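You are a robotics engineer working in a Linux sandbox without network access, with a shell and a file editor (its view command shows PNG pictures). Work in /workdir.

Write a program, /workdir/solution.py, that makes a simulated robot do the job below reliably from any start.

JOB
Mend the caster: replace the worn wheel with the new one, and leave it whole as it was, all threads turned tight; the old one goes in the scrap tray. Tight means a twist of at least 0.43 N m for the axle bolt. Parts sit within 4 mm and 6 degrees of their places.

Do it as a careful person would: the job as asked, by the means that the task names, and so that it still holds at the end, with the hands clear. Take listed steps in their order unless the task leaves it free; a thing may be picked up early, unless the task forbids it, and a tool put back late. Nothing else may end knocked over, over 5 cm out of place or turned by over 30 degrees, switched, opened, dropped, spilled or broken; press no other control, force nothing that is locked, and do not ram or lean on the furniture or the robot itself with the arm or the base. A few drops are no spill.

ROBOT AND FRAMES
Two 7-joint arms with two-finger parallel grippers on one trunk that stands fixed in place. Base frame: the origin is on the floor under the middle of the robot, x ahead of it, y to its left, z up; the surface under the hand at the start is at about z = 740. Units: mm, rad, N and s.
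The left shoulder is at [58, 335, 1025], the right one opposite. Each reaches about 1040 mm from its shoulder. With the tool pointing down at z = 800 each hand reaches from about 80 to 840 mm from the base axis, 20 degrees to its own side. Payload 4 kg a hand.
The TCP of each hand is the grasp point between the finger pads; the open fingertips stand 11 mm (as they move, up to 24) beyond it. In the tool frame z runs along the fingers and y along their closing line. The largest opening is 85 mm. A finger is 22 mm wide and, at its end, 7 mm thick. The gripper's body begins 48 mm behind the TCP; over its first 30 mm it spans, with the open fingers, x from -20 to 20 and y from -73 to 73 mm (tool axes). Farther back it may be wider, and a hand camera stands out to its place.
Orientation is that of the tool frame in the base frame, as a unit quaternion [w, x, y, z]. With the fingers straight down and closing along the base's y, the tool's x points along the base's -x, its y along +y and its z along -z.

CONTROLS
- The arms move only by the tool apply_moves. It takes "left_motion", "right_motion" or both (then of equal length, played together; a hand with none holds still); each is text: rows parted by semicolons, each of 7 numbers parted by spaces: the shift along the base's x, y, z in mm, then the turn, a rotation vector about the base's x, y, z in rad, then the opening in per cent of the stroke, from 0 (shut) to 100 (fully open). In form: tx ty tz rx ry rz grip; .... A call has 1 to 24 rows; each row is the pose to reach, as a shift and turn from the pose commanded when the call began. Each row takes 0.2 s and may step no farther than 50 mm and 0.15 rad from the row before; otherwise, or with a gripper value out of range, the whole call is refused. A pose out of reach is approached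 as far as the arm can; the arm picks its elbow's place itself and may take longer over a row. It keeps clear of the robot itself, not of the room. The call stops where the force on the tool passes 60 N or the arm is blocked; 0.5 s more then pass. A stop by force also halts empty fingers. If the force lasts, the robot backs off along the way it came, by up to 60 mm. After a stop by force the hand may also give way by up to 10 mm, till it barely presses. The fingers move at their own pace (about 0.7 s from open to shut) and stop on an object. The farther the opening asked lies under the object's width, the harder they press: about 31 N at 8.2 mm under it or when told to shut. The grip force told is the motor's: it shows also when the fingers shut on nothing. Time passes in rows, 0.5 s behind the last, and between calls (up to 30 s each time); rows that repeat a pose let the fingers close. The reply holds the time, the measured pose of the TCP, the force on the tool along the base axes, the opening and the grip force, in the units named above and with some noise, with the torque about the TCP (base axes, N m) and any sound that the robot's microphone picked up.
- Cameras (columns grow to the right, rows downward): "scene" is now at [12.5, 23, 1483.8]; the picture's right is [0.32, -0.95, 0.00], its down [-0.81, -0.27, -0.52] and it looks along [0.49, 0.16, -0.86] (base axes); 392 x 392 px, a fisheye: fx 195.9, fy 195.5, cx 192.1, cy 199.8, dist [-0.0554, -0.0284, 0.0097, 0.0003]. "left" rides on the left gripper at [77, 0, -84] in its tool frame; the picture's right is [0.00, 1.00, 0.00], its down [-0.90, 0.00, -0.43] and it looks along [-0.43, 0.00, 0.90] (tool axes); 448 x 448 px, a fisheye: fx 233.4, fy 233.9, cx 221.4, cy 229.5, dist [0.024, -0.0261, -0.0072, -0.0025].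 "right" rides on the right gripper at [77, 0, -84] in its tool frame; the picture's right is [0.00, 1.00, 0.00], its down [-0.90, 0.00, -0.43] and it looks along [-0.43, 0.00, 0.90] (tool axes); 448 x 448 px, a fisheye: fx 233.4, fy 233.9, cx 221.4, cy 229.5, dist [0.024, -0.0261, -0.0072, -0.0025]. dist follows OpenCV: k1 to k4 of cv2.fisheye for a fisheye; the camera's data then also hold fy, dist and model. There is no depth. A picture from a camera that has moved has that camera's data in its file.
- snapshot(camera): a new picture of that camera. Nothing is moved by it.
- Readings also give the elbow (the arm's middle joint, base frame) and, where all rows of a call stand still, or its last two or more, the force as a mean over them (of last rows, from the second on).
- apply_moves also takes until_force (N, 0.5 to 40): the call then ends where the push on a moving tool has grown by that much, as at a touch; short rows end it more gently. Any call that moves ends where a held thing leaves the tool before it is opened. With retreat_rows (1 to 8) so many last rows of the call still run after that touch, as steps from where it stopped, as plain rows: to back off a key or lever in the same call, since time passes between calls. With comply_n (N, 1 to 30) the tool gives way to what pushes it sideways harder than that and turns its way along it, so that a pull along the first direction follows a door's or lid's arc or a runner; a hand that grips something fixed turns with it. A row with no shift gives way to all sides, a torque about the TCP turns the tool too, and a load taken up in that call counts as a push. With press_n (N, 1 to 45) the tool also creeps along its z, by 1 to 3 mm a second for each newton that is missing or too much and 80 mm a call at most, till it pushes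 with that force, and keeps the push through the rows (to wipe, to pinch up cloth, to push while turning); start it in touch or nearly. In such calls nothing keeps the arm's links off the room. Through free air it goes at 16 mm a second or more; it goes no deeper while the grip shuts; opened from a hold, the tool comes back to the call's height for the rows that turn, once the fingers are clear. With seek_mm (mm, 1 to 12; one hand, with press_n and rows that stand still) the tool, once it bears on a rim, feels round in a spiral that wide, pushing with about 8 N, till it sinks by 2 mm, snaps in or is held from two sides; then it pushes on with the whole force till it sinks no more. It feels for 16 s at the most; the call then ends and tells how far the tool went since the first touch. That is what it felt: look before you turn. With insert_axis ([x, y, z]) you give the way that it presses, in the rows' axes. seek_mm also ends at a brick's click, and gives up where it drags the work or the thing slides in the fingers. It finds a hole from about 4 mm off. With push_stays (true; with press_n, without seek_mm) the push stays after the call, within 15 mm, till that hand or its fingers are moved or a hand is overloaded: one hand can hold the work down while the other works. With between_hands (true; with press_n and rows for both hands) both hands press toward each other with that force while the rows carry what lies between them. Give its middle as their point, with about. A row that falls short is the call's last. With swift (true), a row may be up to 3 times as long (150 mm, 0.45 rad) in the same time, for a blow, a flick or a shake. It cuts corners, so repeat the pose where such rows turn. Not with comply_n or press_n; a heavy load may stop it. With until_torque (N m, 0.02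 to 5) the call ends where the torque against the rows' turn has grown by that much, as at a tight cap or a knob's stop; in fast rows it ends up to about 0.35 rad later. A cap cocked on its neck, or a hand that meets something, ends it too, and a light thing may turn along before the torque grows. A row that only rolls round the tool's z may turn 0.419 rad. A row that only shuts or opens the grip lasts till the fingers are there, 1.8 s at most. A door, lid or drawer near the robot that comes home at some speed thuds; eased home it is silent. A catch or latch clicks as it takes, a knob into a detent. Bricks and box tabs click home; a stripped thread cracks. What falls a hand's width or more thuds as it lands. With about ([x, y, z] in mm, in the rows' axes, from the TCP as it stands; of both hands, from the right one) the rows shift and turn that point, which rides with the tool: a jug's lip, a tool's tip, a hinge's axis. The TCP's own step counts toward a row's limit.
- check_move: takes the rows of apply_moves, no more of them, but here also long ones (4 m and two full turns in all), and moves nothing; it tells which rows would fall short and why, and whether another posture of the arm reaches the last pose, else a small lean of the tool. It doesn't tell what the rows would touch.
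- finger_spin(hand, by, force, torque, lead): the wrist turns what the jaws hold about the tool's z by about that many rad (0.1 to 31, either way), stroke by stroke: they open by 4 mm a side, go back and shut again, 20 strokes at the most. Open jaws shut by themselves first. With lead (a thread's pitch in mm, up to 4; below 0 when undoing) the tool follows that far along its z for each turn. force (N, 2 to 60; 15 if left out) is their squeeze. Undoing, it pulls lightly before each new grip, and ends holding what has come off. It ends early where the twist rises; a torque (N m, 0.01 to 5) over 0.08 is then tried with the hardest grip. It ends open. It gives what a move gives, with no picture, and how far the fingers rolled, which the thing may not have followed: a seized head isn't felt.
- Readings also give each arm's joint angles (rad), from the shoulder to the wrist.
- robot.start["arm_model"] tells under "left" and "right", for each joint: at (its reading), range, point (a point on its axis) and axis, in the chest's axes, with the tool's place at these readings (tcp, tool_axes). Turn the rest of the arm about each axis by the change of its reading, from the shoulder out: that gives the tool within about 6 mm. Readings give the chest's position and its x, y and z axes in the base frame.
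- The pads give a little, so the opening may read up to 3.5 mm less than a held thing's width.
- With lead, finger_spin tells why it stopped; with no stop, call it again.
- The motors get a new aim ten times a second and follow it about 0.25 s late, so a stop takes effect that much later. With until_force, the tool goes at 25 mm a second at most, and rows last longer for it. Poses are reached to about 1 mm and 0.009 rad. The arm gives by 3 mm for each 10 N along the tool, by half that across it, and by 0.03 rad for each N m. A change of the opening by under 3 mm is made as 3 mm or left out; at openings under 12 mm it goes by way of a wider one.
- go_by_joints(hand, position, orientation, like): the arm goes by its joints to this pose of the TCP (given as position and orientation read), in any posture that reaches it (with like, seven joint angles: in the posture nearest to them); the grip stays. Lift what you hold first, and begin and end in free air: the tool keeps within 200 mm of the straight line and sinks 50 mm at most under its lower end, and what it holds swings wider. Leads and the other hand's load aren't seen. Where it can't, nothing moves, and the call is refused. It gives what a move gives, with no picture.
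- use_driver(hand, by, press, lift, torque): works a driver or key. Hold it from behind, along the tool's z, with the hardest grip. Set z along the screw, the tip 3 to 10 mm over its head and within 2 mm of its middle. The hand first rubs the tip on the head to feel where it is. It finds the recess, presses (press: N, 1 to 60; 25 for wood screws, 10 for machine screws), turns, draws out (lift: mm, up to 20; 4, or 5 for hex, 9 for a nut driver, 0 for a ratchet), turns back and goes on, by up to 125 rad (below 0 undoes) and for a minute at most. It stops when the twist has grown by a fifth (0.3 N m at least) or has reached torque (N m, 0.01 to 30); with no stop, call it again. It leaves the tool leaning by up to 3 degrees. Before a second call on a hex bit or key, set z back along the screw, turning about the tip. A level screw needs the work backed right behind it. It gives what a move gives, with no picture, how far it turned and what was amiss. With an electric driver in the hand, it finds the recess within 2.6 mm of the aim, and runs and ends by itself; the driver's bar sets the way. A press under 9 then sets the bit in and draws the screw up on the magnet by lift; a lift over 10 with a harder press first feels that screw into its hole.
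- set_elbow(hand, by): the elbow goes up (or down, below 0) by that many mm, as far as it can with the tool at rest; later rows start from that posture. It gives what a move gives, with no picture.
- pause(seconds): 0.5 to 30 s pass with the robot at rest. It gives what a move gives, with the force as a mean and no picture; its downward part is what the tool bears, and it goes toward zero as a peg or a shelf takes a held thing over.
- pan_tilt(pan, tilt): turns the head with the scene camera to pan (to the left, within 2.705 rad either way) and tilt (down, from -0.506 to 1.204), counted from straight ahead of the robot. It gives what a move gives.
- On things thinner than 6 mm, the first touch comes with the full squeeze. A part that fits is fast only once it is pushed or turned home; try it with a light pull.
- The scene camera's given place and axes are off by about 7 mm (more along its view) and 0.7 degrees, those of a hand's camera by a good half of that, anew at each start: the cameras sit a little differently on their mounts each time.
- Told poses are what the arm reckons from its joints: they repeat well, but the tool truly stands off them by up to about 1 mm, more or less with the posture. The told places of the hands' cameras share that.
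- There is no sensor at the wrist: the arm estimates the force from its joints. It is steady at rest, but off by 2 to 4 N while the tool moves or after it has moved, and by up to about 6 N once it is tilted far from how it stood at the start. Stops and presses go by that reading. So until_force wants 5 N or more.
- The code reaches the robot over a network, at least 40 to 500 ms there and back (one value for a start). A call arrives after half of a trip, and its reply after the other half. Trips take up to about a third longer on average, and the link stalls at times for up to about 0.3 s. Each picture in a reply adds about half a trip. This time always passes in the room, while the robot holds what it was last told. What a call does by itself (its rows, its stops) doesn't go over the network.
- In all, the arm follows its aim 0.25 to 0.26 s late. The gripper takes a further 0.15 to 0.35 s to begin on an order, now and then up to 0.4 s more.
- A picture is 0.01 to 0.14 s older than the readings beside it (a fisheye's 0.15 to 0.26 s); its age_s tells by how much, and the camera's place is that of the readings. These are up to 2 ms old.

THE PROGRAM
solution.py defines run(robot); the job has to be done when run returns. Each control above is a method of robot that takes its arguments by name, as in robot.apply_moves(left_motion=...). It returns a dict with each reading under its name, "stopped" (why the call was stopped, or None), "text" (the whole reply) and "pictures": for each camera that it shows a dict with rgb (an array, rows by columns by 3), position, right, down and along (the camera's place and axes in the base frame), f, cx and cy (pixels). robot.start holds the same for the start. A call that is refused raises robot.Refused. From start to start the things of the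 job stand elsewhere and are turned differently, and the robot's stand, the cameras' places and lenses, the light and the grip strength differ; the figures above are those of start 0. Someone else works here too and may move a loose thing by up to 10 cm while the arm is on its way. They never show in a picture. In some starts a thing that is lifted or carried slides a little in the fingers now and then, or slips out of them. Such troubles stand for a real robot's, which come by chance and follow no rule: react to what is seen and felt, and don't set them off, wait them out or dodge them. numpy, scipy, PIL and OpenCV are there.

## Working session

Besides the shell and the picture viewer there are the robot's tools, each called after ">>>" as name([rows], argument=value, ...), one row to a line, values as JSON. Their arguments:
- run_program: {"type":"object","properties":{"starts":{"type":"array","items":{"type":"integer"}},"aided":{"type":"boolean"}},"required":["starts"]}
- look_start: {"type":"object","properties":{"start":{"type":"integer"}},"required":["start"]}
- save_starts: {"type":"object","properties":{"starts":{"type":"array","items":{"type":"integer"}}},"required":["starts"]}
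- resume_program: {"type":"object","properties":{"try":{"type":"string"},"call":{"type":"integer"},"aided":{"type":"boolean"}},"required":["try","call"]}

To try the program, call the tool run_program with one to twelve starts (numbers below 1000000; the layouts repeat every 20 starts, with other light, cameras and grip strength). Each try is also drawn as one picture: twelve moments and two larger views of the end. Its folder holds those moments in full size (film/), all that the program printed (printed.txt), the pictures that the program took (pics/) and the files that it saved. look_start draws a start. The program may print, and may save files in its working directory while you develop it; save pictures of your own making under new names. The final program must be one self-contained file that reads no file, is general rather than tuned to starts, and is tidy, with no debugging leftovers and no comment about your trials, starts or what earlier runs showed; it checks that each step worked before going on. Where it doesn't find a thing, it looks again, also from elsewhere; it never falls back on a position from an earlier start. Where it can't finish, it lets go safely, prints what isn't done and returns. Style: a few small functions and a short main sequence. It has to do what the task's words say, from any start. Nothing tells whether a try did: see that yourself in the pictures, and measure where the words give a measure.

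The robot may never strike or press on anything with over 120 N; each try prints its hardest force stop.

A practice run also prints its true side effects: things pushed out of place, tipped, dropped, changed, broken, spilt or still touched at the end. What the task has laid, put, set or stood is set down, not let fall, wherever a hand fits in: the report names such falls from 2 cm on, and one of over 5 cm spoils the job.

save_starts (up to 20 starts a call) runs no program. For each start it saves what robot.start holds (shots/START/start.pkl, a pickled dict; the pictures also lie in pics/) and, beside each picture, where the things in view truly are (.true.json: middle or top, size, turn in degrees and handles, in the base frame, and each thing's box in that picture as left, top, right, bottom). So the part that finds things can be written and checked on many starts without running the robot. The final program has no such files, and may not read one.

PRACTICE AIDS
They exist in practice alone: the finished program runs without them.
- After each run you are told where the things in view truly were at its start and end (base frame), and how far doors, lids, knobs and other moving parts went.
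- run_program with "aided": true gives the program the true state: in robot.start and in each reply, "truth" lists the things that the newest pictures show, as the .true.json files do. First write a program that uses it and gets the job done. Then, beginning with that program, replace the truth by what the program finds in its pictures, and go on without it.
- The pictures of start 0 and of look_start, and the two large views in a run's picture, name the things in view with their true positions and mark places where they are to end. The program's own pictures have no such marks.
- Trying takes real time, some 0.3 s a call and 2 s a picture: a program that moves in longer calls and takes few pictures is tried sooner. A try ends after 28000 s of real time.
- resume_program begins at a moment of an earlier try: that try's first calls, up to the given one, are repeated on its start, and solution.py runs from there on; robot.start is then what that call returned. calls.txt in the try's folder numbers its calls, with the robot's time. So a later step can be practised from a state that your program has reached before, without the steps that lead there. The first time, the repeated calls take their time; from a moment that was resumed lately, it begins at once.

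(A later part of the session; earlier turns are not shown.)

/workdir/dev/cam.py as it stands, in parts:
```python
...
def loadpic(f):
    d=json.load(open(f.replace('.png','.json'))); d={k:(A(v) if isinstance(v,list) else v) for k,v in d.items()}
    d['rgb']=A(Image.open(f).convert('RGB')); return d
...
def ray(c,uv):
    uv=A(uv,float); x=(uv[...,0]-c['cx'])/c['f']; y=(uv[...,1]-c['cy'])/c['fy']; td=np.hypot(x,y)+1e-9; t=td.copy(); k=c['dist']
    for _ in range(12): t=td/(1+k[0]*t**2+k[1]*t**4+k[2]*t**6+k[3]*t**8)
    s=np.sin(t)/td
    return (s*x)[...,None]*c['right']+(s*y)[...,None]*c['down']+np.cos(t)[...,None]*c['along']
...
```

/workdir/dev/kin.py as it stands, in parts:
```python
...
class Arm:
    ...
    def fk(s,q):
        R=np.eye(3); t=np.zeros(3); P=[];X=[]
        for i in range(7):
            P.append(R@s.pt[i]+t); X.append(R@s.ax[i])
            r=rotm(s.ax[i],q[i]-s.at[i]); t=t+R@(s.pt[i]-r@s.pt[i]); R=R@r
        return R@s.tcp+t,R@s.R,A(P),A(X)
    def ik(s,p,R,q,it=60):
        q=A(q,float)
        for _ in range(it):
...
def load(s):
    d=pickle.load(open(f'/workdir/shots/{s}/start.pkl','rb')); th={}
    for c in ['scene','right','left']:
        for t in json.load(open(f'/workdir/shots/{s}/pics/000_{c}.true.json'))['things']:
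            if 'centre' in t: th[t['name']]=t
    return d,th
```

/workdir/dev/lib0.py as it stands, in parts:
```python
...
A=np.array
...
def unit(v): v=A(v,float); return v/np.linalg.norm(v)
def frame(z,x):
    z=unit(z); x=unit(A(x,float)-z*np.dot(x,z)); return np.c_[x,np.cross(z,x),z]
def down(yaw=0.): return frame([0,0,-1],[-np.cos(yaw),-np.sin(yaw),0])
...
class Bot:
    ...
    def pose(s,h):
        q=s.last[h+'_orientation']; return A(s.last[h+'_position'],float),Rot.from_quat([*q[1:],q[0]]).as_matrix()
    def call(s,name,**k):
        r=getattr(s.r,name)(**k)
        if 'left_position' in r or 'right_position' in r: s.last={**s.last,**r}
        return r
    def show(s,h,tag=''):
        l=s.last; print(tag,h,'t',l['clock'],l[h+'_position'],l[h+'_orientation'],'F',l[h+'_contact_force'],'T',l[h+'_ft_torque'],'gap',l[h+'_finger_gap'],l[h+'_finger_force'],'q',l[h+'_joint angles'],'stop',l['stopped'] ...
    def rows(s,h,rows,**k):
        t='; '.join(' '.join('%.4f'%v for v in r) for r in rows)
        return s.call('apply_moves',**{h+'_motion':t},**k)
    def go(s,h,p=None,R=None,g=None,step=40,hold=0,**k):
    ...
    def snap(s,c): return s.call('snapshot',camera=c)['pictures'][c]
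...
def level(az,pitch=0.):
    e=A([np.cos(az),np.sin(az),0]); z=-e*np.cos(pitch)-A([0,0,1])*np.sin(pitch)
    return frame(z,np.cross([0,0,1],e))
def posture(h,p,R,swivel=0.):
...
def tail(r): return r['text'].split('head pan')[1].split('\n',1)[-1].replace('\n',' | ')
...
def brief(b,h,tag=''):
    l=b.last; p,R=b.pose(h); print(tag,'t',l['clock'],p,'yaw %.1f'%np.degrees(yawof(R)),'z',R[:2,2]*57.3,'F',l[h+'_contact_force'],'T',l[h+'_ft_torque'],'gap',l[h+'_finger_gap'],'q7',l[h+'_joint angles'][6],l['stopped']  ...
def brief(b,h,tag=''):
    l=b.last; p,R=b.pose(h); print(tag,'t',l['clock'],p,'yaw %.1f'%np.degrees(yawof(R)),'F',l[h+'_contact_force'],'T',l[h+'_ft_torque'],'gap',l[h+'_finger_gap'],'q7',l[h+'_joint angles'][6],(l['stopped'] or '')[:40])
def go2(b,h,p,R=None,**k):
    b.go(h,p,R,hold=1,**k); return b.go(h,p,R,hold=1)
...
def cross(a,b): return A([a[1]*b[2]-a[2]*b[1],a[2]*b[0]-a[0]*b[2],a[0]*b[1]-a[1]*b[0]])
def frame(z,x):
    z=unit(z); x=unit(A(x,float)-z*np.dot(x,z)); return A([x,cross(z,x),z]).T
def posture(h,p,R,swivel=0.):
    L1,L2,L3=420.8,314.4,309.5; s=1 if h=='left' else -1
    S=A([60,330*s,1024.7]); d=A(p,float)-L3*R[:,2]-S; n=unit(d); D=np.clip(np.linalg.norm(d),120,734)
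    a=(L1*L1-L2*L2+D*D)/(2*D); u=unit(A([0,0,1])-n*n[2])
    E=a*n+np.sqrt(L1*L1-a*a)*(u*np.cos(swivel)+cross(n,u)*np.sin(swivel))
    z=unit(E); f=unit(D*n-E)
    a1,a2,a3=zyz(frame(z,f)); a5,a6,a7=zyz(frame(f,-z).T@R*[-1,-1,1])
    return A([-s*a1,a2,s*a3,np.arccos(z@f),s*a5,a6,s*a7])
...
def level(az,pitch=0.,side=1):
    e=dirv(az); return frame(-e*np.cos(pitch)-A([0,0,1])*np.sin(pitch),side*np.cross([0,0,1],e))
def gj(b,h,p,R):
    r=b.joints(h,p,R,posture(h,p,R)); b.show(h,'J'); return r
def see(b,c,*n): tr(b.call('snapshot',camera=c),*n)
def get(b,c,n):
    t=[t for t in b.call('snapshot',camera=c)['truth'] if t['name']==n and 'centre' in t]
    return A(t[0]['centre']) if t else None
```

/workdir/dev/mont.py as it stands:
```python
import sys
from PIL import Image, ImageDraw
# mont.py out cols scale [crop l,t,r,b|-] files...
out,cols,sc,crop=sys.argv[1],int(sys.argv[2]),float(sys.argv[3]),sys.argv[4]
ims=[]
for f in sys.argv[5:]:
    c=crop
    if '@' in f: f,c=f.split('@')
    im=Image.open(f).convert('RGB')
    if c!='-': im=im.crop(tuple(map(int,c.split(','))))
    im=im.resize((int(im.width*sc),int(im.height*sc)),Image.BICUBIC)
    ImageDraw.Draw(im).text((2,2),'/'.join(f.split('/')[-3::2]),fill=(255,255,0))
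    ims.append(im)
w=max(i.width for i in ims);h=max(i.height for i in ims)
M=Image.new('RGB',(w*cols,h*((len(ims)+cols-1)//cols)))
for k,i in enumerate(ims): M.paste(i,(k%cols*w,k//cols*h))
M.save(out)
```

```bash
cd /workdir; tail -1 runs/020_start0/calls.txt; cat > dev/e6.py <<'EOF'
def run(robot):
    b=Bot(robot); b.last=b.call('pause',seconds=0.5); b.grip={'left':0,'right':85}
    h='left'; p,R=b.pose(h); b.go(h,p+[-1,0,-0.5]); b.go(h,g=55); see(b,h,'new wheel','guard','holder')
    b.go(h,p-R[:,2]*45,step=15); b.go(h,p-R[:,2]*45+[0,0,150]); 
    b.go(h,[450,200,1050],level(np.radians(210),0.6,1))
    gj(b,h,A([450,420,1080]),down(-np.pi/2))
    h='right'; ax=A([436,83,826.]); R=down(0.)
    b.go(h,[436,0,1000],down(-0.7)); go2(b,h,ax+[77,0,95],R); b.show(h); b.snap(h)
    go2(b,h,ax+[30,0,75],R); b.snap(h)
    g=get(b,h,'thread guard'); print(g)
    go2(b,h,[g[0],g[1],890],R,g=80); b.snap(h)
    go2(b,h,[g[0],g[1],861.5],R,step=10); brief(b,h); b.go(h,g=0); brief(b,h,'grip'); see(b,h,'guard','new wheel')
    go2(b,h,[436,83,861.5],R); brief(b,h); see(b,h,'guard','new wheel','holder')
    b.go(h,g=80); b.go(h,[436,83,890]); go2(b,h,ax+[30,0,75],R); see(b,h,'guard','new wheel','holder')
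EOF
cat dev/lib0.py dev/e6.py > solution.py
```

```text
215 393.9 s snapshot
```

>>> resume_program(try="020_start0", call=215, aided=true)

```text
start 0: the program ran to its end; ended at 426 s after 31 calls; force stops 0; side effects: none; picture: runs/021_start0/film.png
truly, at the start (base frame, mm): caster holder middle [491.0, 82.0, 799.0], turned -90.0 degrees; new wheel middle [459.0, -175.0, 809.0], turned -93.0 degrees; thread guard middle [436.0, 83.0, 834.0], turned -90.0 degrees; bolt cover middle [436.0, 83.0, 863.0], turned -90.0 degrees; worn wheel middle [436.0, 83.0, 826.0], turned -90.0 degrees; scrap tray top [460.0, 330.0, 744.0], turned -90.0 degrees; scrap tray middle [460.0, 330.0, 760.0], turned -90.0 degrees; wheel stand middle [459.0, -175.0, 770.0], turned -93.0 degrees; hex key middle [517.0, -359.0, 804.0], turned -65.0 degrees
truly, at the end (base frame, mm): caster holder middle [491.0, 82.0, 799.0], turned -90.0 degrees; new wheel middle [436.0, 84.0, 826.0], turned -53.0 degrees; thread guard middle [437.0, 83.0, 834.0], turned -57.0 degrees; axle bolt middle [544.0, -295.0, 793.0], turned 0.0 degrees; bolt cover middle [336.0, -37.0, 749.0], turned -90.0 degrees; worn wheel middle [459.0, 328.0, 758.0], turned -90.0 degrees; scrap tray top [460.0, 330.0, 744.0], turned -90.0 degrees; scrap tray middle [460.0, 330.0, 760.0], turned -90.0 degrees; wheel stand middle [457.0, -176.0, 770.0], turned -93.0 degrees; leaflet middle [759.0, 26.0, 873.0], turned -98.0 degrees; hex key middle [516.0, -360.0, 804.0], turned -65.0 degrees
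   truth caster holder [491.0, 82.0, 799.0] yaw -90.0 tilt 0 [740.0, 858.0]
   truth new wheel [436.0, 85.0, 826.0] yaw -52.0 tilt 0 [812.0, 840.0]
   truth thread guard [436.0, 84.0, 834.0] yaw -56.0 tilt 0 [820.0, 848.0]
J left t 405.5 [450.2, 420.7, 1080.1] [-0.001, 0.708, 0.707, -0.001] F [0.3, 0.1, -0.8] T [0.05, 0.18, -0.13] gap 46.8 0.0 q [-0.211, 0.216, 0.026, 1.503, -0.005, 1.426, -1.332] stop None
 right t 411.2 [512.8, 82.9, 921.1] [0.0, -0.002, 1.0, 0.0] F [-1.7, -2.2, -0.2] T [0.24, -0.27, -0.02] gap 72.5 0.1 q [0.543, 0.873, -0.475, 0.993, 0.367, 1.349, 2.201] stop None
[436.  84. 834.]
 t 418.0 [436.4  84.  861.7] yaw -0.1 F [-1.5, -1.8, 0.4] T [0.25, -0.27, 0.03] gap 68.2 q7 2.033 
grip t 419.7 [436.   83.9 862.1] yaw 0.2 F [-2.8, -0.1, -0.3] T [-0.01, -0.51, -0.02] gap 56.2 q7 2.037 
   truth new wheel [436.0, 85.0, 826.0] yaw -52.0 tilt 0 [812.0, 840.0]
   truth thread guard [436.0, 84.0, 834.0] yaw -56.0 tilt 0 [820.0, 848.0]
 t 421.7 [436.   83.2 862.2] yaw -0.3 F [-1.2, 1.9, 2.1] T [0.25, -0.18, 0.01] gap 56.2 q7 2.026 
   truth caster holder [491.0, 82.0, 799.0] yaw -90.0 tilt 0 [740.0, 858.0]
   truth new wheel [436.0, 84.0, 826.0] yaw -53.0 tilt 0 [812.0, 840.0]
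   truth thread guard [437.0, 83.0, 834.0] yaw -57.0 tilt 0 [820.0, 848.0]
   truth caster holder [491.0, 82.0, 799.0] yaw -90.0 tilt 0 [740.0, 858.0]
   truth new wheel [436.0, 84.0, 826.0] yaw -53.0 tilt 0 [812.0, 840.0]
   truth thread guard [437.0, 83.0, 834.0] yaw -57.0 tilt 0 [820.0, 848.0]
```

```bash
cd /workdir && python3 dev/mont.py /tmp/m.png 3 1 - $(ls runs/021_start0/pics/*right.png | sed -n '1p;2p;4p;5p;6p;7p')
```

```text
(no output)
```

View /tmp/m.png

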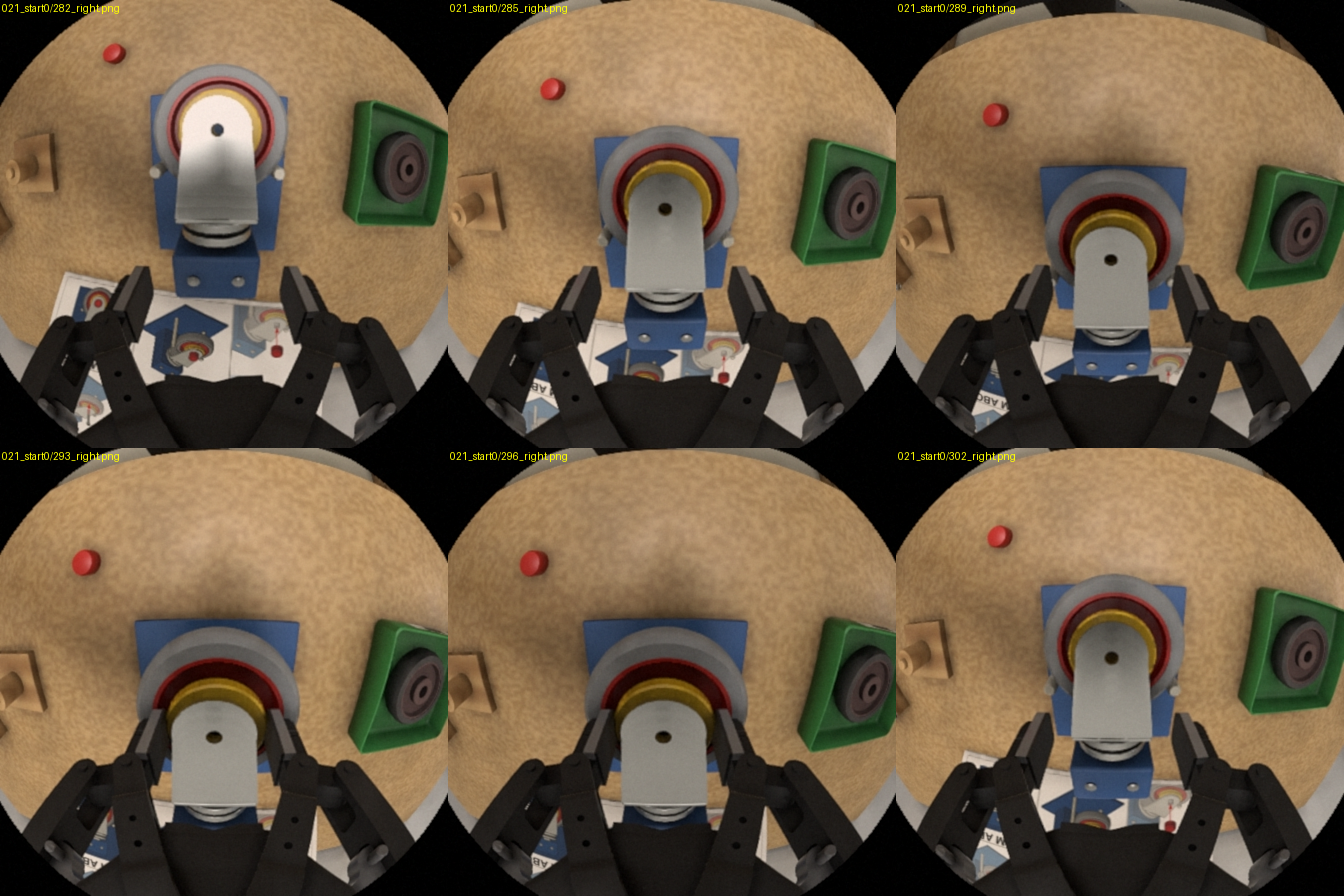

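```bash
cd /workdir && tail -1 runs/021_start0/calls.txt; cat > dev/e6.py <<'EOF'
def run(robot):
    b=Bot(robot); b.last=b.call('pause',seconds=0.5); b.grip={'left':58,'right':40}
    h='right'; R=down(np.radians(-65-90)); q=A([544,-295,0.]); ax=A([436,83,0.])
    b.go(h,[460,0,960]); b.go(h,q+[0,0,920],R); q=get(b,h,'axle bolt')*[1,1,0]
    go2(b,h,q+[0,0,870],R); b.snap(h); go2(b,h,q+[0,0,831],R,step=15); b.go(h,g=0); brief(b,h,'grip')
    b.go(h,q+[0,0,900],step=20); b.go(h,[500,-200,940]); see(b,h,'axle bolt')
    R=down(-1.0); go2(b,h,ax+[0,0,932],R); see(b,h,'axle bolt'); brief(b,h)
    b.go(h,ax+[0,0,880],step=4,until_force=5); brief(b,h,'in'); see(b,h,'axle bolt','guard')
    if b.pose(h)[0][2]>900:
        r=b.rows(h,[[0]*7]*3,press_n=6,seek_mm=4); brief(b,h,'seek'); see(b,h,'axle bolt','guard','holder')
    b.go(h,g=35); see(b,h,'axle bolt'); b.go(h,ax+[0,0,960]); see(b,h,'axle bolt','guard','holder','new wheel')
    R=down(np.radians(-65-90)); b.go(h,[516,-360,950],R,g=100); k=get(b,h,'hex key')*[1,1,0]; see(b,h,'hex key')
    go2(b,h,k+[0,0,885],R); b.snap(h); go2(b,h,k+[0,0,843],R,step=8); brief(b,h); b.go(h,g=0); brief(b,h,'grip'); see(b,h,'hex key')
    b.go(h,k+[0,0,930],step=20); b.go(h,[440,-100,990],down(-1.5)); see(b,h,'hex key'); brief(b,h)
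    go2(b,h,ax+[0,0,972],down(-4.5)); see(b,h,'hex key'); brief(b,h)
    b.go(h,ax+[0,0,950],step=3,until_force=5); brief(b,h,'touch'); see(b,h,'hex key','axle bolt')
EOF
cat dev/lib0.py dev/e6.py > solution.py
cat > /tmp/l.py <<'EOF'
import sys; sys.path.insert(0,'/workdir/dev')
from kin import *
for s in range(20):
    d,th=load(s); c=lambda n:A(th[n]['centre'][:2]) if n in th else A([0,0])
    D=lambda p,y:int(np.hypot(*(p-[60,y])))
    print(s,'ax',c('worn wheel'),int(th['caster holder']['yaw']+270),'new',c('new wheel'),'L',D(c('new wheel'),330),'tray',c('scrap tray'),'R',D(c('scrap tray'),-330),'key',c('hex key'),'axR',D(c('worn wheel'),-330))
EOF
python3 /tmp/l.py
```

```text
246 426.4 s snapshot
0 ax [436.  83.] 180 new [ 459. -175.] L 643 tray [460. 330.] R 771 key [ 517. -359.] axR 558
1 ax [361.  13.] 178 new [ 485. -185.] L 667 tray [460. 280.] R 729 key [ 474. -333.] axR 456
2 ax [424. -55.] 192 new [ 470. -224.] L 689 tray [510. 230.] R 718 key [ 603. -390.] axR 456
3 ax [557.  31.] 153 new [ 528. -197.] L 704 tray [560. 280.] R 788 key [ 644. -408.] axR 614
4 ax [421.  45.] 206 new [ 300. -121.] L 510 tray [410. 280.] R 703 key [ 437. -368.] axR 520
5 ax [ 560. -108.] 181 new [ 512. -294.] L 770 tray [560. 180.] R 714 key [ 637. -452.] axR 547
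6 ax [479.  -5.] 151 new [ 495. -239.] L 716 tray [560. 230.] R 750 key [ 550. -430.] axR 530
7 ax [548.  38.] 151 new [ 625. -210.] L 781 tray [560. 280.] R 788 key [0 0] axR 611
8 ax [456.   1.] 183 new [ 625. -202.] L 776 tray [560. 280.] R 788 key [ 698. -347.] axR 516
9 ax [468.   0.] 173 new [ 557. -176.] L 709 tray [460. 230.] R 688 key [ 480. -422.] axR 524
10 ax [497. 115.] 166 new [592. -98.] L 682 tray [510. 330.] R 798 key [ 451. -280.] axR 623
11 ax [565.  96.] 157 new [ 518. -154.] L 666 tray [560. 330.] R 828 key [ 671. -189.] axR 660
12 ax [424. -57.] 162 new [ 412. -300.] L 721 tray [460. 180.] R 648 key [ 512. -461.] axR 455
13 ax [ 493. -155.] 165 new [ 485. -338.] L 791 tray [510. 130.] R 643 key [ 558. -496.] axR 467
14 ax [469. -65.] 206 new [ 540. -292.] L 785 tray [460. 230.] R 688 key [ 606. -461.] axR 487
15 ax [485. -74.] 164 new [ 318. -163.] L 556 tray [460. 180.] R 648 key [ 564. -447.] axR 496
16 ax [437. -29.] 184 new [ 502. -274.] L 748 tray [410. 230.] R 660 key [ 552. -441.] axR 482
17 ax [441.  16.] 132 new [ 400. -251.] L 673 tray [460. 230.] R 688 key [ 564. -348.] axR 514
18 ax [604. -73.] 195 new [ 712. -235.] L 862 tray [610. 180.] R 750 key [ 716. -411.] axR 601
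19 ax [347.  25.] 192 new [ 383. -182.] L 605 tray [410. 280.] R 703 key [ 554. -394.] axR 456
```

>>> resume_program(try="021_start0", call=246, aided=true)

```text
start 0: the program ran to its end; ended at 478 s after 40 calls; force stops 0; side effects: caster key is still touched; picture: runs/022_start0/film.png
truly, at the start (base frame, mm): caster holder middle [491.0, 82.0, 799.0], turned -90.0 degrees; new wheel middle [459.0, -175.0, 809.0], turned -93.0 degrees; thread guard middle [436.0, 83.0, 834.0], turned -90.0 degrees; bolt cover middle [436.0, 83.0, 863.0], turned -90.0 degrees; worn wheel middle [436.0, 83.0, 826.0], turned -90.0 degrees; scrap tray top [460.0, 330.0, 744.0], turned -90.0 degrees; scrap tray middle [460.0, 330.0, 760.0], turned -90.0 degrees; wheel stand middle [459.0, -175.0, 770.0], turned -93.0 degrees; hex key middle [517.0, -359.0, 804.0], turned -65.0 degrees
truly, at the end (base frame, mm): caster holder middle [491.0, 82.0, 799.0], turned -90.0 degrees; new wheel middle [436.0, 84.0, 826.0], turned -53.0 degrees; thread guard middle [437.0, 83.0, 834.0], turned -57.0 degrees; bolt cover middle [336.0, -37.0, 749.0], turned -90.0 degrees; worn wheel middle [459.0, 328.0, 758.0], turned -90.0 degrees; scrap tray top [460.0, 330.0, 744.0], turned -90.0 degrees; hex key middle [435.0, 83.0, 909.0], turned -168.0 degrees; scrap tray middle [460.0, 330.0, 760.0], turned -90.0 degrees; wheel stand middle [457.0, -176.0, 770.0], turned -93.0 degrees; leaflet middle [759.0, 26.0, 873.0], turned -98.0 degrees
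grip t 439.3 [ 544.3 -295.   830.8] yaw -155.0 F [0.4, 0.2, 0.8] T [-0.17, 0.06, -0.03] gap 0.0 q7 0.469 
   truth axle bolt [544.0, -295.0, 793.0] yaw 0.0 tilt 90 [784.0, 802.0]
 t 446.2 [436.9  83.5 932.3] yaw -57.2 F [-0.7, -1.0, -0.9] T [0.12, -0.1, 0.05] gap 0.0 q7 1.164 
in t 449.7 [435.9  83.2 880.3] yaw -57.2 F [-0.3, -1.6, 2.2] T [0.19, -0.04, -0.01] gap 0.0 q7 1.145 
   truth thread guard [437.0, 83.0, 834.0] yaw -57.0 tilt 0 [820.0, 848.0]
   truth caster holder [491.0, 82.0, 799.0] yaw -90.0 tilt 0 [740.0, 858.0]
   truth new wheel [436.0, 84.0, 826.0] yaw -53.0 tilt 0 [812.0, 840.0]
   truth thread guard [437.0, 83.0, 834.0] yaw -57.0 tilt 0 [820.0, 848.0]
   truth hex key [516.0, -360.0, 804.0] yaw -65.0 tilt 3 [746.0, 862.0]
 t 462.3 [ 515.9 -359.7  843.3] yaw -154.6 F [-1.8, -0.1, 0.4] T [-0.02, -0.24, -0.02] gap 85.0 q7 0.616 
grip t 464.0 [ 516.1 -359.7  843.8] yaw -154.6 F [-2.2, 0.2, 3.3] T [-0.07, -0.25, -0.02] gap 80.0 q7 0.614 
   truth hex key [516.0, -361.0, 804.0] yaw -65.0 tilt 2 [747.0, 861.0]
   truth hex key [441.0, -99.0, 951.0] yaw 4.0 tilt 3 [894.0, 1008.0]
 t 468.7 [440.  -99.3 991. ] yaw -85.9 F [-2.2, -2.0, 0.5] T [0.19, -0.35, 0.0] gap 80.0 q7 1.038 
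   truth hex key [435.0, 83.0, 927.0] yaw -168.0 tilt 2 [870.0, 983.0]
 t 474.9 [435.8  83.5 971.7] yaw 102.2 F [0.2, 0.5, -0.3] T [-0.19, -0.01, 0.05] gap 80.0 q7 -1.986 
touch t 477.4 [435.5  82.6 954.5] yaw 102.2 F [-1.5, 0.6, 0.1] T [-0.11, -0.19, 0.05] gap 80.0 q7 -1.979 stopped in row 8 (right hand): the force
   truth hex key [435.0, 83.0, 909.0] yaw -168.0 tilt 2 [853.0, 966.0]
```

```bash
cd /workdir && ls runs/022_start0/pics/*.png | xargs -n1 basename | tr '\n' ' '; python3 dev/mont.py /tmp/m.png 3 1 - $(ls runs/022_start0/pics/*right.png | sed -n '2p;10p;11p;12p;13p;15p')
```

```text
303_right.png 307_right.png 310_right.png 317_right.png 320_right.png 322_right.png 324_right.png 326_right.png 328_right.png 329_right.png 332_right.png 337_right.png 340_right.png 343_right.png 345_right.png 
```

View /tmp/m.png

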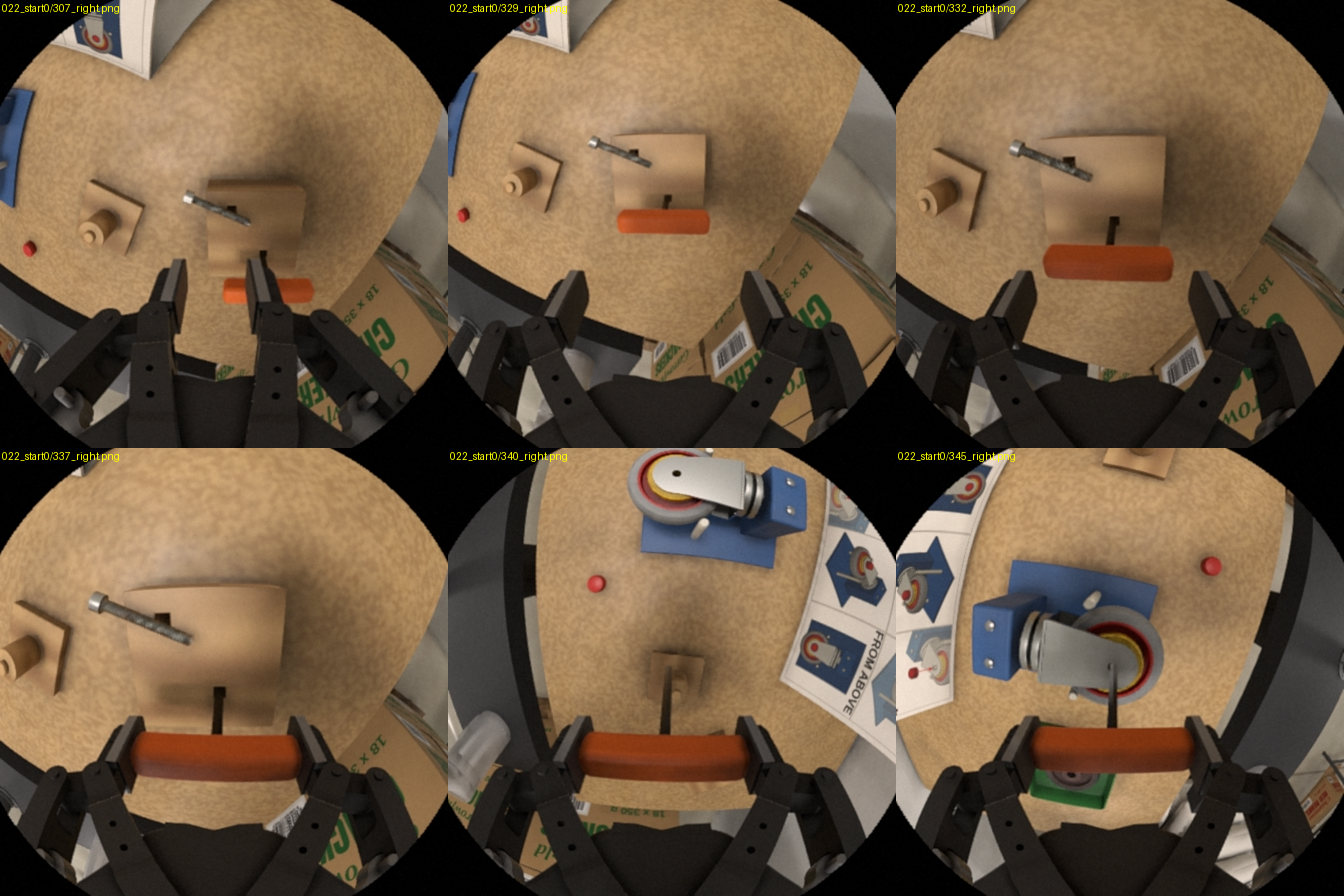

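```bash
cd /workdir && python3 - <<'EOF'
import sys; sys.path.insert(0,'dev')
from cam import *
c=loadpic('runs/022_start0/pics/332_right.png')
def on(uv,z): r=ray(c,uv); return c['position']+r*(z-c['position'][2])/r[2]
print(on([1011-896,146],794),on([1091-896,178],794),on([1108-896,260],858))
EOF
grep -n "" runs/022_start0/calls.txt | sed -n '262,268p' | tr '\n' ';'
cat > dev/e6.py <<'EOF'
def run(robot):
    b=Bot(robot); b.last=b.call('pause',seconds=0.5); b.grip={'left':58,'right':35}
    h='right'; ax=A([436,83,0.]); b.go(h,[480,-100,980],down(-2))
    u=unit([-8,69,0]); c=A([544,-295,794.])     # toward head
    z=unit(-u-[0,0,1]); R=frame(z,u); grip=c+u*27; p=grip-z*17
    if abs(posture(h,p,R)[6])>2.6: R=frame(z,-u)
    print(posture(h,p,R))
    gj(b,h,p-z*60+[0,0,60],R); go2(b,h,p-z*40,R); see(b,h,'axle bolt'); go2(b,h,p,R,step=8); b.go(h,g=0); brief(b,h,'grip'); b.snap(h)
    axis=R.T@-u; tip=R.T@(c-u*35-p); print(axis,tip)
    b.go(h,p+[0,0,130])
    y=R[:,1]; R2=Rot.from_rotvec(cross(-u,[0,0,-1])*np.pi/2).as_matrix()@R
    at=lambda z:ax+[0,0,z]-R2@tip
    print(R2[:,2],posture(h,at(860),R2))
    b.go(h,[480,-100,980],R2); go2(b,h,at(865),R2); b.show(h); see(b,h,'axle bolt')
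    t=get(b,h,'axle bolt'); 
    if t is not None: ax[:2]+=ax[:2]-t[:2]; go2(b,h,at(862),R2)
    b.go(h,at(825),R2,step=4,until_force=5); brief(b,h,'in'); see(b,h,'axle bolt','guard')
    if b.last['stopped']:
        r=b.rows(h,[[0]*7]*3,press_n=6,seek_mm=4,insert_axis=[0,0,-1]); brief(b,h,'seek'); print(tail(r)[-200:]); see(b,h,'axle bolt','guard','holder')
EOF
cat dev/lib0.py dev/e6.py > solution.py
```

```text
[ 541.68632981 -257.70660005  794.        ] [ 542.23192064 -327.10763685  794.        ] [ 519.29350921 -354.14418772  858.        ]
262:262 446.3 s snapshot;263:263 449.7 s apply_moves;264:264 449.8 s snapshot;265:265 451.1 s apply_moves;266:266 451.2 s snapshot;267:267 452.9 s apply_moves;268:268 453.0 s snapshot;
```

```bash
cd /workdir && sed -i 's/u=unit(\[-8,69,0\])/u=unit([0,69,0])/' dev/e6.py && cat dev/lib0.py dev/e6.py > solution.py
```

```text
(no output)
```

>>> resume_program(try="021_start0", call=246, aided=true)

```text
start 0: the program ran to its end; ended at 452 s after 20 calls; force stops 0; side effects: caster bolt is still touched; picture: runs/023_start0/film.png
truly, at the start (base frame, mm): caster holder middle [491.0, 82.0, 799.0], turned -90.0 degrees; new wheel middle [459.0, -175.0, 809.0], turned -93.0 degrees; thread guard middle [436.0, 83.0, 834.0], turned -90.0 degrees; bolt cover middle [436.0, 83.0, 863.0], turned -90.0 degrees; worn wheel middle [436.0, 83.0, 826.0], turned -90.0 degrees; scrap tray top [460.0, 330.0, 744.0], turned -90.0 degrees; scrap tray middle [460.0, 330.0, 760.0], turned -90.0 degrees; wheel stand middle [459.0, -175.0, 770.0], turned -93.0 degrees; hex key middle [517.0, -359.0, 804.0], turned -65.0 degrees
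truly, at the end (base frame, mm): caster holder middle [491.0, 82.0, 799.0], turned -90.0 degrees; new wheel middle [436.0, 84.0, 826.0], turned -53.0 degrees; thread guard middle [437.0, 83.0, 834.0], turned -57.0 degrees; axle bolt middle [435.0, 83.0, 860.0], turned -36.0 degrees; bolt cover middle [336.0, -37.0, 749.0], turned -90.0 degrees; worn wheel middle [459.0, 328.0, 758.0], turned -90.0 degrees; scrap tray top [460.0, 330.0, 744.0], turned -90.0 degrees; wheel stand middle [457.0, -176.0, 770.0], turned -93.0 degrees; scrap tray middle [460.0, 330.0, 760.0], turned -90.0 degrees; leaflet middle [759.0, 26.0, 873.0], turned -98.0 degrees; hex key middle [516.0, -360.0, 804.0], turned -65.0 degrees; tool block middle [531.0, -343.0, 765.0], turned -65.0 degrees
[ 0.54  0.99 -0.    1.4   0.68  1.3   0.65]
J right t 433.7 [544.4, -213.1, 908.8] [0.271, 0.655, 0.653, -0.269] F [-0.3, -0.4, 0.0] T [-0.17, -0.07, -0.29] gap 30.0 0.1 q [0.607, 0.874, 0.007, 1.257, 0.616, 1.532, 0.771] stop None
   truth axle bolt [544.0, -295.0, 793.0] yaw 0.0 tilt 90 [784.0, 802.0]
grip t 439.9 [ 544.2 -256.2  805.9] yaw -90.1 F [-3.0, -0.9, 1.9] T [-0.04, -0.39, 0.08] gap 12.9 q7 0.663 
[-0.71  0.    0.71] [-43.84   0.    60.84]
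[ 0.    0.71 -0.71] [ 0.45  0.52  0.    1.9  -1.22  0.75  2.08]
 right t 447.2 [436.2, 70.5, 938.9] [-0.273, 0.655, 0.652, 0.268] F [-0.6, 1.0, -1.2] T [0.04, -0.07, -0.06] gap 12.9 30.4 q [-0.031, 0.637, -0.707, 1.871, -0.7, 0.449, 1.67] stop None
   truth axle bolt [436.0, 83.0, 900.0] yaw -36.0 tilt 1 [865.0, 935.0]
in t 451.9 [436.1  70.4 899.4] yaw -89.9 F [0.3, -0.8, -1.6] T [0.31, 0.11, 0.08] gap 12.9 q7 1.778 
   truth thread guard [437.0, 83.0, 834.0] yaw -57.0 tilt 0 [820.0, 848.0]
   truth axle bolt [435.0, 83.0, 860.0] yaw -36.0 tilt 0 [825.0, 895.0]
```

```bash
cd /workdir && tail -1 runs/023_start0/calls.txt; cat > dev/e6.py <<'EOF'
def roll(b,h,a,step,**k):
    n=int(np.ceil(abs(a)/step)); return b.rows(h,[[0,0,0,0,0,a*i/n,0] for i in range(1,n+1)],**k)
def run(robot):
    b=Bot(robot); b.last=b.call('pause',seconds=0.5); b.grip={'left':58,'right':0}
    h='right'; ax=A([436,83,0.]); p,R=b.pose(h)
    b.go(h,p-[0,0,18],step=4,until_force=6); brief(b,h); b.go(h,g=35); b.go(h,p+[0,-30,60]); see(b,h,'axle bolt')
    k=A([517,-360.5,0]); gj(b,h,k+[0,0,960],down(np.radians(-65))); b.go(h,g=40)
    go2(b,h,k+[0,0,865],down(np.radians(-65)),step=20); b.go(h,g=15); see(b,h,'hex key'); b.go(h,g=100); see(b,h,'hex key')
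    R=down(np.radians(-155)); b.go(h,k+[0,0,885]); go2(b,h,k+[0,0,885],R); go2(b,h,k+[0,0,843],R,step=8); b.go(h,g=0); see(b,h,'hex key')
    b.go(h,k+[0,0,930],step=20); b.go(h,[480,-100,990],down(-2.8)); 
    b.go(h,ax+[0,0,975],down(-4.6)); go2(b,h,ax+[0,0,968],down(-4.9)); see(b,h,'hex key'); brief(b,h)
    for i in range(6):
        p,R=b.pose(h); b.go(h,ax+[0,0,950],step=3,until_force=5); brief(b,h,'touch')
        r=roll(b,h,-5.0,0.25,press_n=5,until_torque=0.3) if 0 else None
        break
    b.show(h)
EOF
sed -i 's/down(-2.8)); $/down(-1.5))/; s/down(-4.6)); go2(b,h,ax+\[0,0,968\],down(-4.9))/down(0.)); go2(b,h,ax+[0,0,968],down(0.2))/' dev/e6.py
python3 - <<'EOF'
s=open('/workdir/dev/e6.py').read()
i=s.index('    for i in range(6):')
s=s[:i]+'''    for i in range(7):
        b.go(h,ax+[0,0,945],step=3,until_force=5); brief(b,h,'touch')
        r=roll(b,h,-5.0,0.25,press_n=5,until_torque=0.3); brief(b,h,'turn'); see(b,h,'holder')
        if r['stopped']: print(tail(r)[-200:]); break
        p,R=b.pose(h); b.rows(h,[[0,0,z,0,0,0,0] for z in(6,14,14)]); roll(b,h,5.0,0.4); go2(b,h,ax+[0,0,968])
'''
open('/workdir/dev/e6.py','w').write(s)
EOF
cat dev/lib0.py dev/e6.py > solution.py
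```

```text
266 452.0 s snapshot
```

>>> resume_program(try="023_start0", call=266, aided=true)

```text
start 0: the program ran to its end; ended at 621 s after 75 calls; force stops 0; side effects: caster key is still touched; picture: runs/024_start0/film.png
truly, at the start (base frame, mm): caster holder middle [491.0, 82.0, 799.0], turned -90.0 degrees; new wheel middle [459.0, -175.0, 809.0], turned -93.0 degrees; thread guard middle [436.0, 83.0, 834.0], turned -90.0 degrees; bolt cover middle [436.0, 83.0, 863.0], turned -90.0 degrees; worn wheel middle [436.0, 83.0, 826.0], turned -90.0 degrees; scrap tray top [460.0, 330.0, 744.0], turned -90.0 degrees; scrap tray middle [460.0, 330.0, 760.0], turned -90.0 degrees; wheel stand middle [459.0, -175.0, 770.0], turned -93.0 degrees; hex key middle [517.0, -359.0, 804.0], turned -65.0 degrees
truly, at the end (base frame, mm): caster holder middle [491.0, 82.0, 799.0], turned -90.0 degrees; new wheel middle [436.0, 84.0, 826.0], turned -53.0 degrees; thread guard middle [437.0, 83.0, 834.0], turned -57.0 degrees; axle bolt middle [436.0, 83.0, 831.0], turned 12.0 degrees; bolt cover middle [336.0, -37.0, 749.0], turned -90.0 degrees; worn wheel middle [459.0, 328.0, 758.0], turned -90.0 degrees; scrap tray top [460.0, 330.0, 744.0], turned -90.0 degrees; hex key middle [432.0, 82.0, 922.0], turned 102.0 degrees; scrap tray middle [460.0, 330.0, 760.0], turned -90.0 degrees; wheel stand middle [457.0, -176.0, 770.0], turned -93.0 degrees; leaflet middle [759.0, 26.0, 873.0], turned -98.0 degrees
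truth hex key [518.0, -359.0, 804.0] yaw -65.0 tilt 2 [748.0, 861.0]
   truth hex key [434.0, 83.0, 928.0] yaw 101.0 tilt 1 [872.0, 985.0]
 t 486.2 [435.9  82.9 967.4] yaw 11.5 F [-1.6, -1.2, -0.5] T [-0.01, -0.25, 0.15] gap 79.6 q7 2.367 
touch t 487.9 [435.6  83.  962. ] yaw 11.5 F [-1.6, 0.3, 0.7] T [-0.22, -0.22, 0.01] gap 79.6 q7 2.365 stopped in row 5 (right hand): the force
turn t 496.6 [437.1  82.6 956.4] yaw 84.7 F [-1.0, -1.2, 4.0] T [0.05, -0.31, -0.03] gap 79.6 q7 -2.145 
   truth caster holder [491.0, 82.0, 799.0] yaw -90.0 tilt 0 [740.0, 858.0]
touch t 505.9 [435.8  83.4 967.6] yaw 11.3 F [-1.1, -1.3, 0.6] T [0.15, -0.12, -0.02] gap 80.0 q7 1.918 stopped in row 3 (right hand): the force
turn t 515.4 [436.5  84.2 966. ] yaw 85.1 F [-1.1, 2.1, 2.4] T [-0.2, -0.5, -0.11] gap 80.0 q7 -2.531 
   truth caster holder [491.0, 82.0, 799.0] yaw -90.0 tilt 0 [740.0, 858.0]
touch t 525.0 [436.   82.5 972.8] yaw 11.6 F [1.0, -2.3, 1.8] T [0.26, 0.32, 0.08] gap 80.0 q7 1.944 stopped in row 3 (right hand): the force
turn t 532.9 [436.9  82.6 972.7] yaw 85.1 F [0.0, -1.5, 4.5] T [0.0, -0.24, 0.02] gap 80.0 q7 -2.512 
   truth caster holder [491.0, 82.0, 799.0] yaw -90.0 tilt 0 [740.0, 858.0]
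touch t 542.5 [435.9  83.1 972.2] yaw 11.4 F [-0.8, -2.1, 1.5] T [0.12, -0.2, 0.05] gap 80.0 q7 1.941 stopped in row 3 (right hand): the force
turn t 550.4 [436.8  83.8 972. ] yaw 85.2 F [-1.2, -1.2, 5.1] T [0.34, -0.26, 0.06] gap 80.0 q7 -2.505 
   truth caster holder [491.0, 82.0, 799.0] yaw -90.0 tilt 0 [740.0, 858.0]
touch t 560.1 [435.9  82.9 971.8] yaw 11.3 F [-2.5, -2.3, 2.4] T [0.13, -0.38, -0.15] gap 80.0 q7 1.951 stopped in row 2 (right hand): the force
turn t 574.8 [437.   84.1 971.8] yaw 84.9 F [-1.0, 1.0, 5.4] T [0.1, -0.22, 0.0] gap 80.0 q7 -2.501 
   truth caster holder [491.0, 82.0, 799.0] yaw -90.0 tilt 0 [740.0, 858.0]
touch t 584.3 [435.6  83.  971.5] yaw 11.3 F [-2.1, 0.4, 2.2] T [-0.11, -0.22, -0.04] gap 80.0 q7 1.96 stopped in row 3 (right hand): the force
turn t 595.2 [437.   83.7 971.6] yaw 84.7 F [0.7, 0.5, 3.3] T [0.12, -0.26, 0.04] gap 80.0 q7 -2.491 
   truth caster holder [491.0, 82.0, 799.0] yaw -90.0 tilt 0 [740.0, 858.0]
touch t 604.9 [435.9  83.3 971.6] yaw 11.5 F [-1.8, -0.8, 0.2] T [0.07, -0.14, 0.02] gap 80.0 q7 1.962 stopped in row 3 (right hand): the force
turn t 612.9 [437.4  83.6 971.4] yaw 84.9 F [-0.7, 1.1, 5.6] T [-0.21, -0.28, 0.07] gap 80.0 q7 -2.491 
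   truth caster holder [491.0, 82.0, 799.0] yaw -90.0 tilt 0 [740.0, 858.0]
```

```bash
cd /workdir && grep -v holder runs/024_start0/printed.txt | cut -c1-150 | head -14
```

```text
 t 454.6 [436.2  70.1 881.5] yaw -89.9 F [-2.7, -0.3, 0.2] T [-0.05, -0.22, -0.37] gap 12.9 q7 1.812 
   truth axle bolt [436.0, 83.0, 832.0] yaw -42.0 tilt 0 [797.0, 867.0]
J right t 460.1 [517.3, -360.7, 960.5] [0.0, 0.537, 0.844, 0.003] F [-1.4, 0.0, -0.4] T [-0.07, -0.18, -0.06] gap 30.0 0.0 q [-0.086, 0.429, -0.017, 1
   truth hex key [517.0, -359.0, 805.0] yaw -65.0 tilt 3 [747.0, 862.0]
   truth hex key [517.0, -359.0, 804.0] yaw -65.0 tilt 3 [746.0, 862.0]
   truth hex key [518.0, -359.0, 804.0] yaw -65.0 tilt 2 [748.0, 861.0]
   truth hex key [434.0, 83.0, 928.0] yaw 101.0 tilt 1 [872.0, 985.0]
 t 486.2 [435.9  82.9 967.4] yaw 11.5 F [-1.6, -1.2, -0.5] T [-0.01, -0.25, 0.15] gap 79.6 q7 2.367 
touch t 487.9 [435.6  83.  962. ] yaw 11.5 F [-1.6, 0.3, 0.7] T [-0.22, -0.22, 0.01] gap 79.6 q7 2.365 stopped in row 5 (right hand): the force
turn t 496.6 [437.1  82.6 956.4] yaw 84.7 F [-1.0, -1.2, 4.0] T [0.05, -0.31, -0.03] gap 79.6 q7 -2.145 
touch t 505.9 [435.8  83.4 967.6] yaw 11.3 F [-1.1, -1.3, 0.6] T [0.15, -0.12, -0.02] gap 80.0 q7 1.918 stopped in row 3 (right hand): the force
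turn t 515.4 [436.5  84.2 966. ] yaw 85.1 F [-1.1, 2.1, 2.4] T [-0.2, -0.5, -0.11] gap 80.0 q7 -2.531 
touch t 525.0 [436.   82.5 972.8] yaw 11.6 F [1.0, -2.3, 1.8] T [0.26, 0.32, 0.08] gap 80.0 q7 1.944 stopped in row 3 (right hand): the force
turn t 532.9 [436.9  82.6 972.7] yaw 85.1 F [0.0, -1.5, 4.5] T [0.0, -0.24, 0.02] gap 80.0 q7 -2.512 
```

```bash
cd /workdir && grep -n " 496\.[0-9] s" runs/024_start0/calls.txt; cat > dev/e6.py <<'EOF'
def roll(b,h,a,step,**k):
    n=int(np.ceil(abs(a)/step)); return b.rows(h,[[0,0,0,0,0,a*i/n,b.grip[h]] for i in range(1,n+1)],**k)
def run(robot):
    b=Bot(robot); b.last=b.call('pause',seconds=0.5); b.grip={'left':58,'right':0}
    h='right'; ax=A([436,83,0.]); see(b,h,'hex key'); b.go(h,g=100); see(b,h,'hex key')
    b.go(h,ax+[0,0,1005]); roll(b,h,2.3,0.4);roll(b,h,np.pi*1.5-2.3,0.4); see(b,h,'hex key','axle bolt')
    for i in range(10):
        b.go(h,ax+[0,0,970-0.6*i],g=45,hold=1); b.go(h,g=0); brief(b,h,'grip')
        r=roll(b,h,-np.pi,0.25,until_torque=0.3); brief(b,h,'turn'); 
        if r['stopped']: print(tail(r)[-200:]); break
        b.go(h,g=45); b.go(h,ax+[0,0,1005]); roll(b,h,np.pi,0.4); see(b,h,'hex key')
    see(b,h,'hex key','axle bolt','holder')
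EOF
cat dev/lib0.py dev/e6.py > solution.py
```

```text
294:294 496.6 s apply_moves
295:295 496.6 s snapshot
```

>>> resume_program(try="024_start0", call=295, aided=true)

```text
start 0: the program ran to its end; ended at 622 s after 79 calls; force stops 0; side effects: none; picture: runs/025_start0/film.png
truly, at the start (base frame, mm): caster holder middle [491.0, 82.0, 799.0], turned -90.0 degrees; new wheel middle [459.0, -175.0, 809.0], turned -93.0 degrees; thread guard middle [436.0, 83.0, 834.0], turned -90.0 degrees; bolt cover middle [436.0, 83.0, 863.0], turned -90.0 degrees; worn wheel middle [436.0, 83.0, 826.0], turned -90.0 degrees; scrap tray top [460.0, 330.0, 744.0], turned -90.0 degrees; scrap tray middle [460.0, 330.0, 760.0], turned -90.0 degrees; wheel stand middle [459.0, -175.0, 770.0], turned -93.0 degrees; hex key middle [517.0, -359.0, 804.0], turned -65.0 degrees
truly, at the end (base frame, mm): caster holder middle [491.0, 82.0, 799.0], turned -90.0 degrees; new wheel middle [436.0, 84.0, 826.0], turned -53.0 degrees; thread guard middle [437.0, 83.0, 834.0], turned -57.0 degrees; axle bolt middle [436.0, 83.0, 832.0], turned -42.0 degrees; bolt cover middle [336.0, -37.0, 749.0], turned -90.0 degrees; worn wheel middle [459.0, 328.0, 758.0], turned -90.0 degrees; scrap tray top [460.0, 330.0, 744.0], turned -90.0 degrees; hex key middle [466.0, -82.0, 749.0], turned -96.0 degrees; scrap tray middle [460.0, 330.0, 760.0], turned -90.0 degrees; wheel stand middle [455.0, -181.0, 770.0], turned -93.0 degrees; leaflet middle [759.0, 26.0, 873.0], turned -98.0 degrees
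0, -82.0, 749.0] yaw -96.0 tilt 90 [740.0, 758.0]
grip t 531.2 [435.2  82.9 968.8] yaw -68.6 F [-0.9, -1.8, -1.3] T [0.24, -0.01, 0.0] gap 0.0 q7 0.656 
turn t 534.5 [435.3  82.6 967.8] yaw 111.1 F [-1.3, -1.0, -0.7] T [0.14, -0.17, -0.07] gap 0.0 q7 -1.702 
   truth hex key [466.0, -82.0, 749.0] yaw -96.0 tilt 90 [740.0, 758.0]
grip t 542.2 [436.4  82.9 967.7] yaw -68.7 F [0.1, -1.1, 1.0] T [0.05, 0.01, 0.02] gap 0.0 q7 0.634 
turn t 545.5 [436.2  83.  967.2] yaw 111.3 F [-0.4, -2.2, 1.5] T [0.24, -0.04, 0.05] gap 0.0 q7 -1.773 
   truth hex key [466.0, -82.0, 749.0] yaw -96.0 tilt 90 [740.0, 758.0]
grip t 554.8 [436.3  82.6 967.1] yaw -68.7 F [-0.6, 0.0, -1.2] T [-0.1, -0.05, 0.01] gap 0.0 q7 0.66 
turn t 558.1 [436.6  82.9 967.1] yaw 111.3 F [-1.3, 0.8, -0.1] T [-0.17, -0.2, 0.13] gap 0.0 q7 -1.778 
   truth hex key [466.0, -82.0, 749.0] yaw -96.0 tilt 90 [740.0, 758.0]
grip t 565.5 [435.2  83.3 967.1] yaw -68.7 F [-1.5, -1.8, 2.3] T [0.19, -0.22, -0.05] gap 0.0 q7 0.665 
turn t 568.8 [435.7  82.5 966.7] yaw 111.4 F [0.2, 1.2, 1.7] T [-0.22, 0.03, 0.02] gap 0.0 q7 -1.754 
   truth hex key [466.0, -82.0, 749.0] yaw -96.0 tilt 90 [740.0, 758.0]
grip t 576.5 [436.1  83.1 966.2] yaw -68.4 F [-0.6, -1.2, -1.2] T [0.18, -0.05, -0.08] gap 0.0 q7 0.661 
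turn t 581.2 [435.7  83.5 965.8] yaw 111.3 F [-2.0, 0.5, -0.2] T [-0.15, -0.35, -0.06] gap 0.0 q7 -1.78 
   truth hex key [466.0, -82.0, 749.0] yaw -96.0 tilt 90 [740.0, 758.0]
grip t 589.1 [436.   83.2 965.9] yaw -68.7 F [-0.8, -4.0, 0.0] T [0.38, -0.09, -0.04] gap 0.0 q7 0.651 
turn t 592.9 [435.5  83.4 965.5] yaw 111.3 F [0.1, -0.7, -1.6] T [0.13, 0.09, 0.04] gap 0.0 q7 -1.705 
   truth hex key [466.0, -82.0, 749.0] yaw -96.0 tilt 90 [740.0, 758.0]
grip t 600.7 [435.9  82.8 965.2] yaw -68.4 F [-1.2, 1.7, -0.7] T [-0.32, -0.2, 0.02] gap 0.0 q7 0.632 
turn t 604.0 [435.6  82.7 965.6] yaw 111.1 F [-3.6, 0.0, 2.6] T [0.0, -0.4, -0.04] gap 0.0 q7 -1.775 
   truth hex key [466.0, -82.0, 749.0] yaw -96.0 tilt 90 [740.0, 758.0]
grip t 612.5 [436.2  83.3 964.5] yaw -68.7 F [-1.2, -0.7, 0.7] T [0.08, -0.15, 0.0] gap 0.0 q7 0.651 
turn t 616.2 [436.9  82.6 964.5] yaw 111.3 F [-1.7, 1.0, 0.7] T [-0.23, -0.21, 0.11] gap 0.0 q7 -1.777 
   truth hex key [466.0, -82.0, 749.0] yaw -96.0 tilt 90 [740.0, 758.0]
   truth caster holder [491.0, 82.0, 799.0] yaw -90.0 tilt 0 [740.0, 858.0]
   truth axle bolt [436.0, 83.0, 832.0] yaw -42.0 tilt 0 [797.0, 867.0]
   truth hex key [466.0, -82.0, 749.0] yaw -96.0 tilt 90 [740.0, 758.0]
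```

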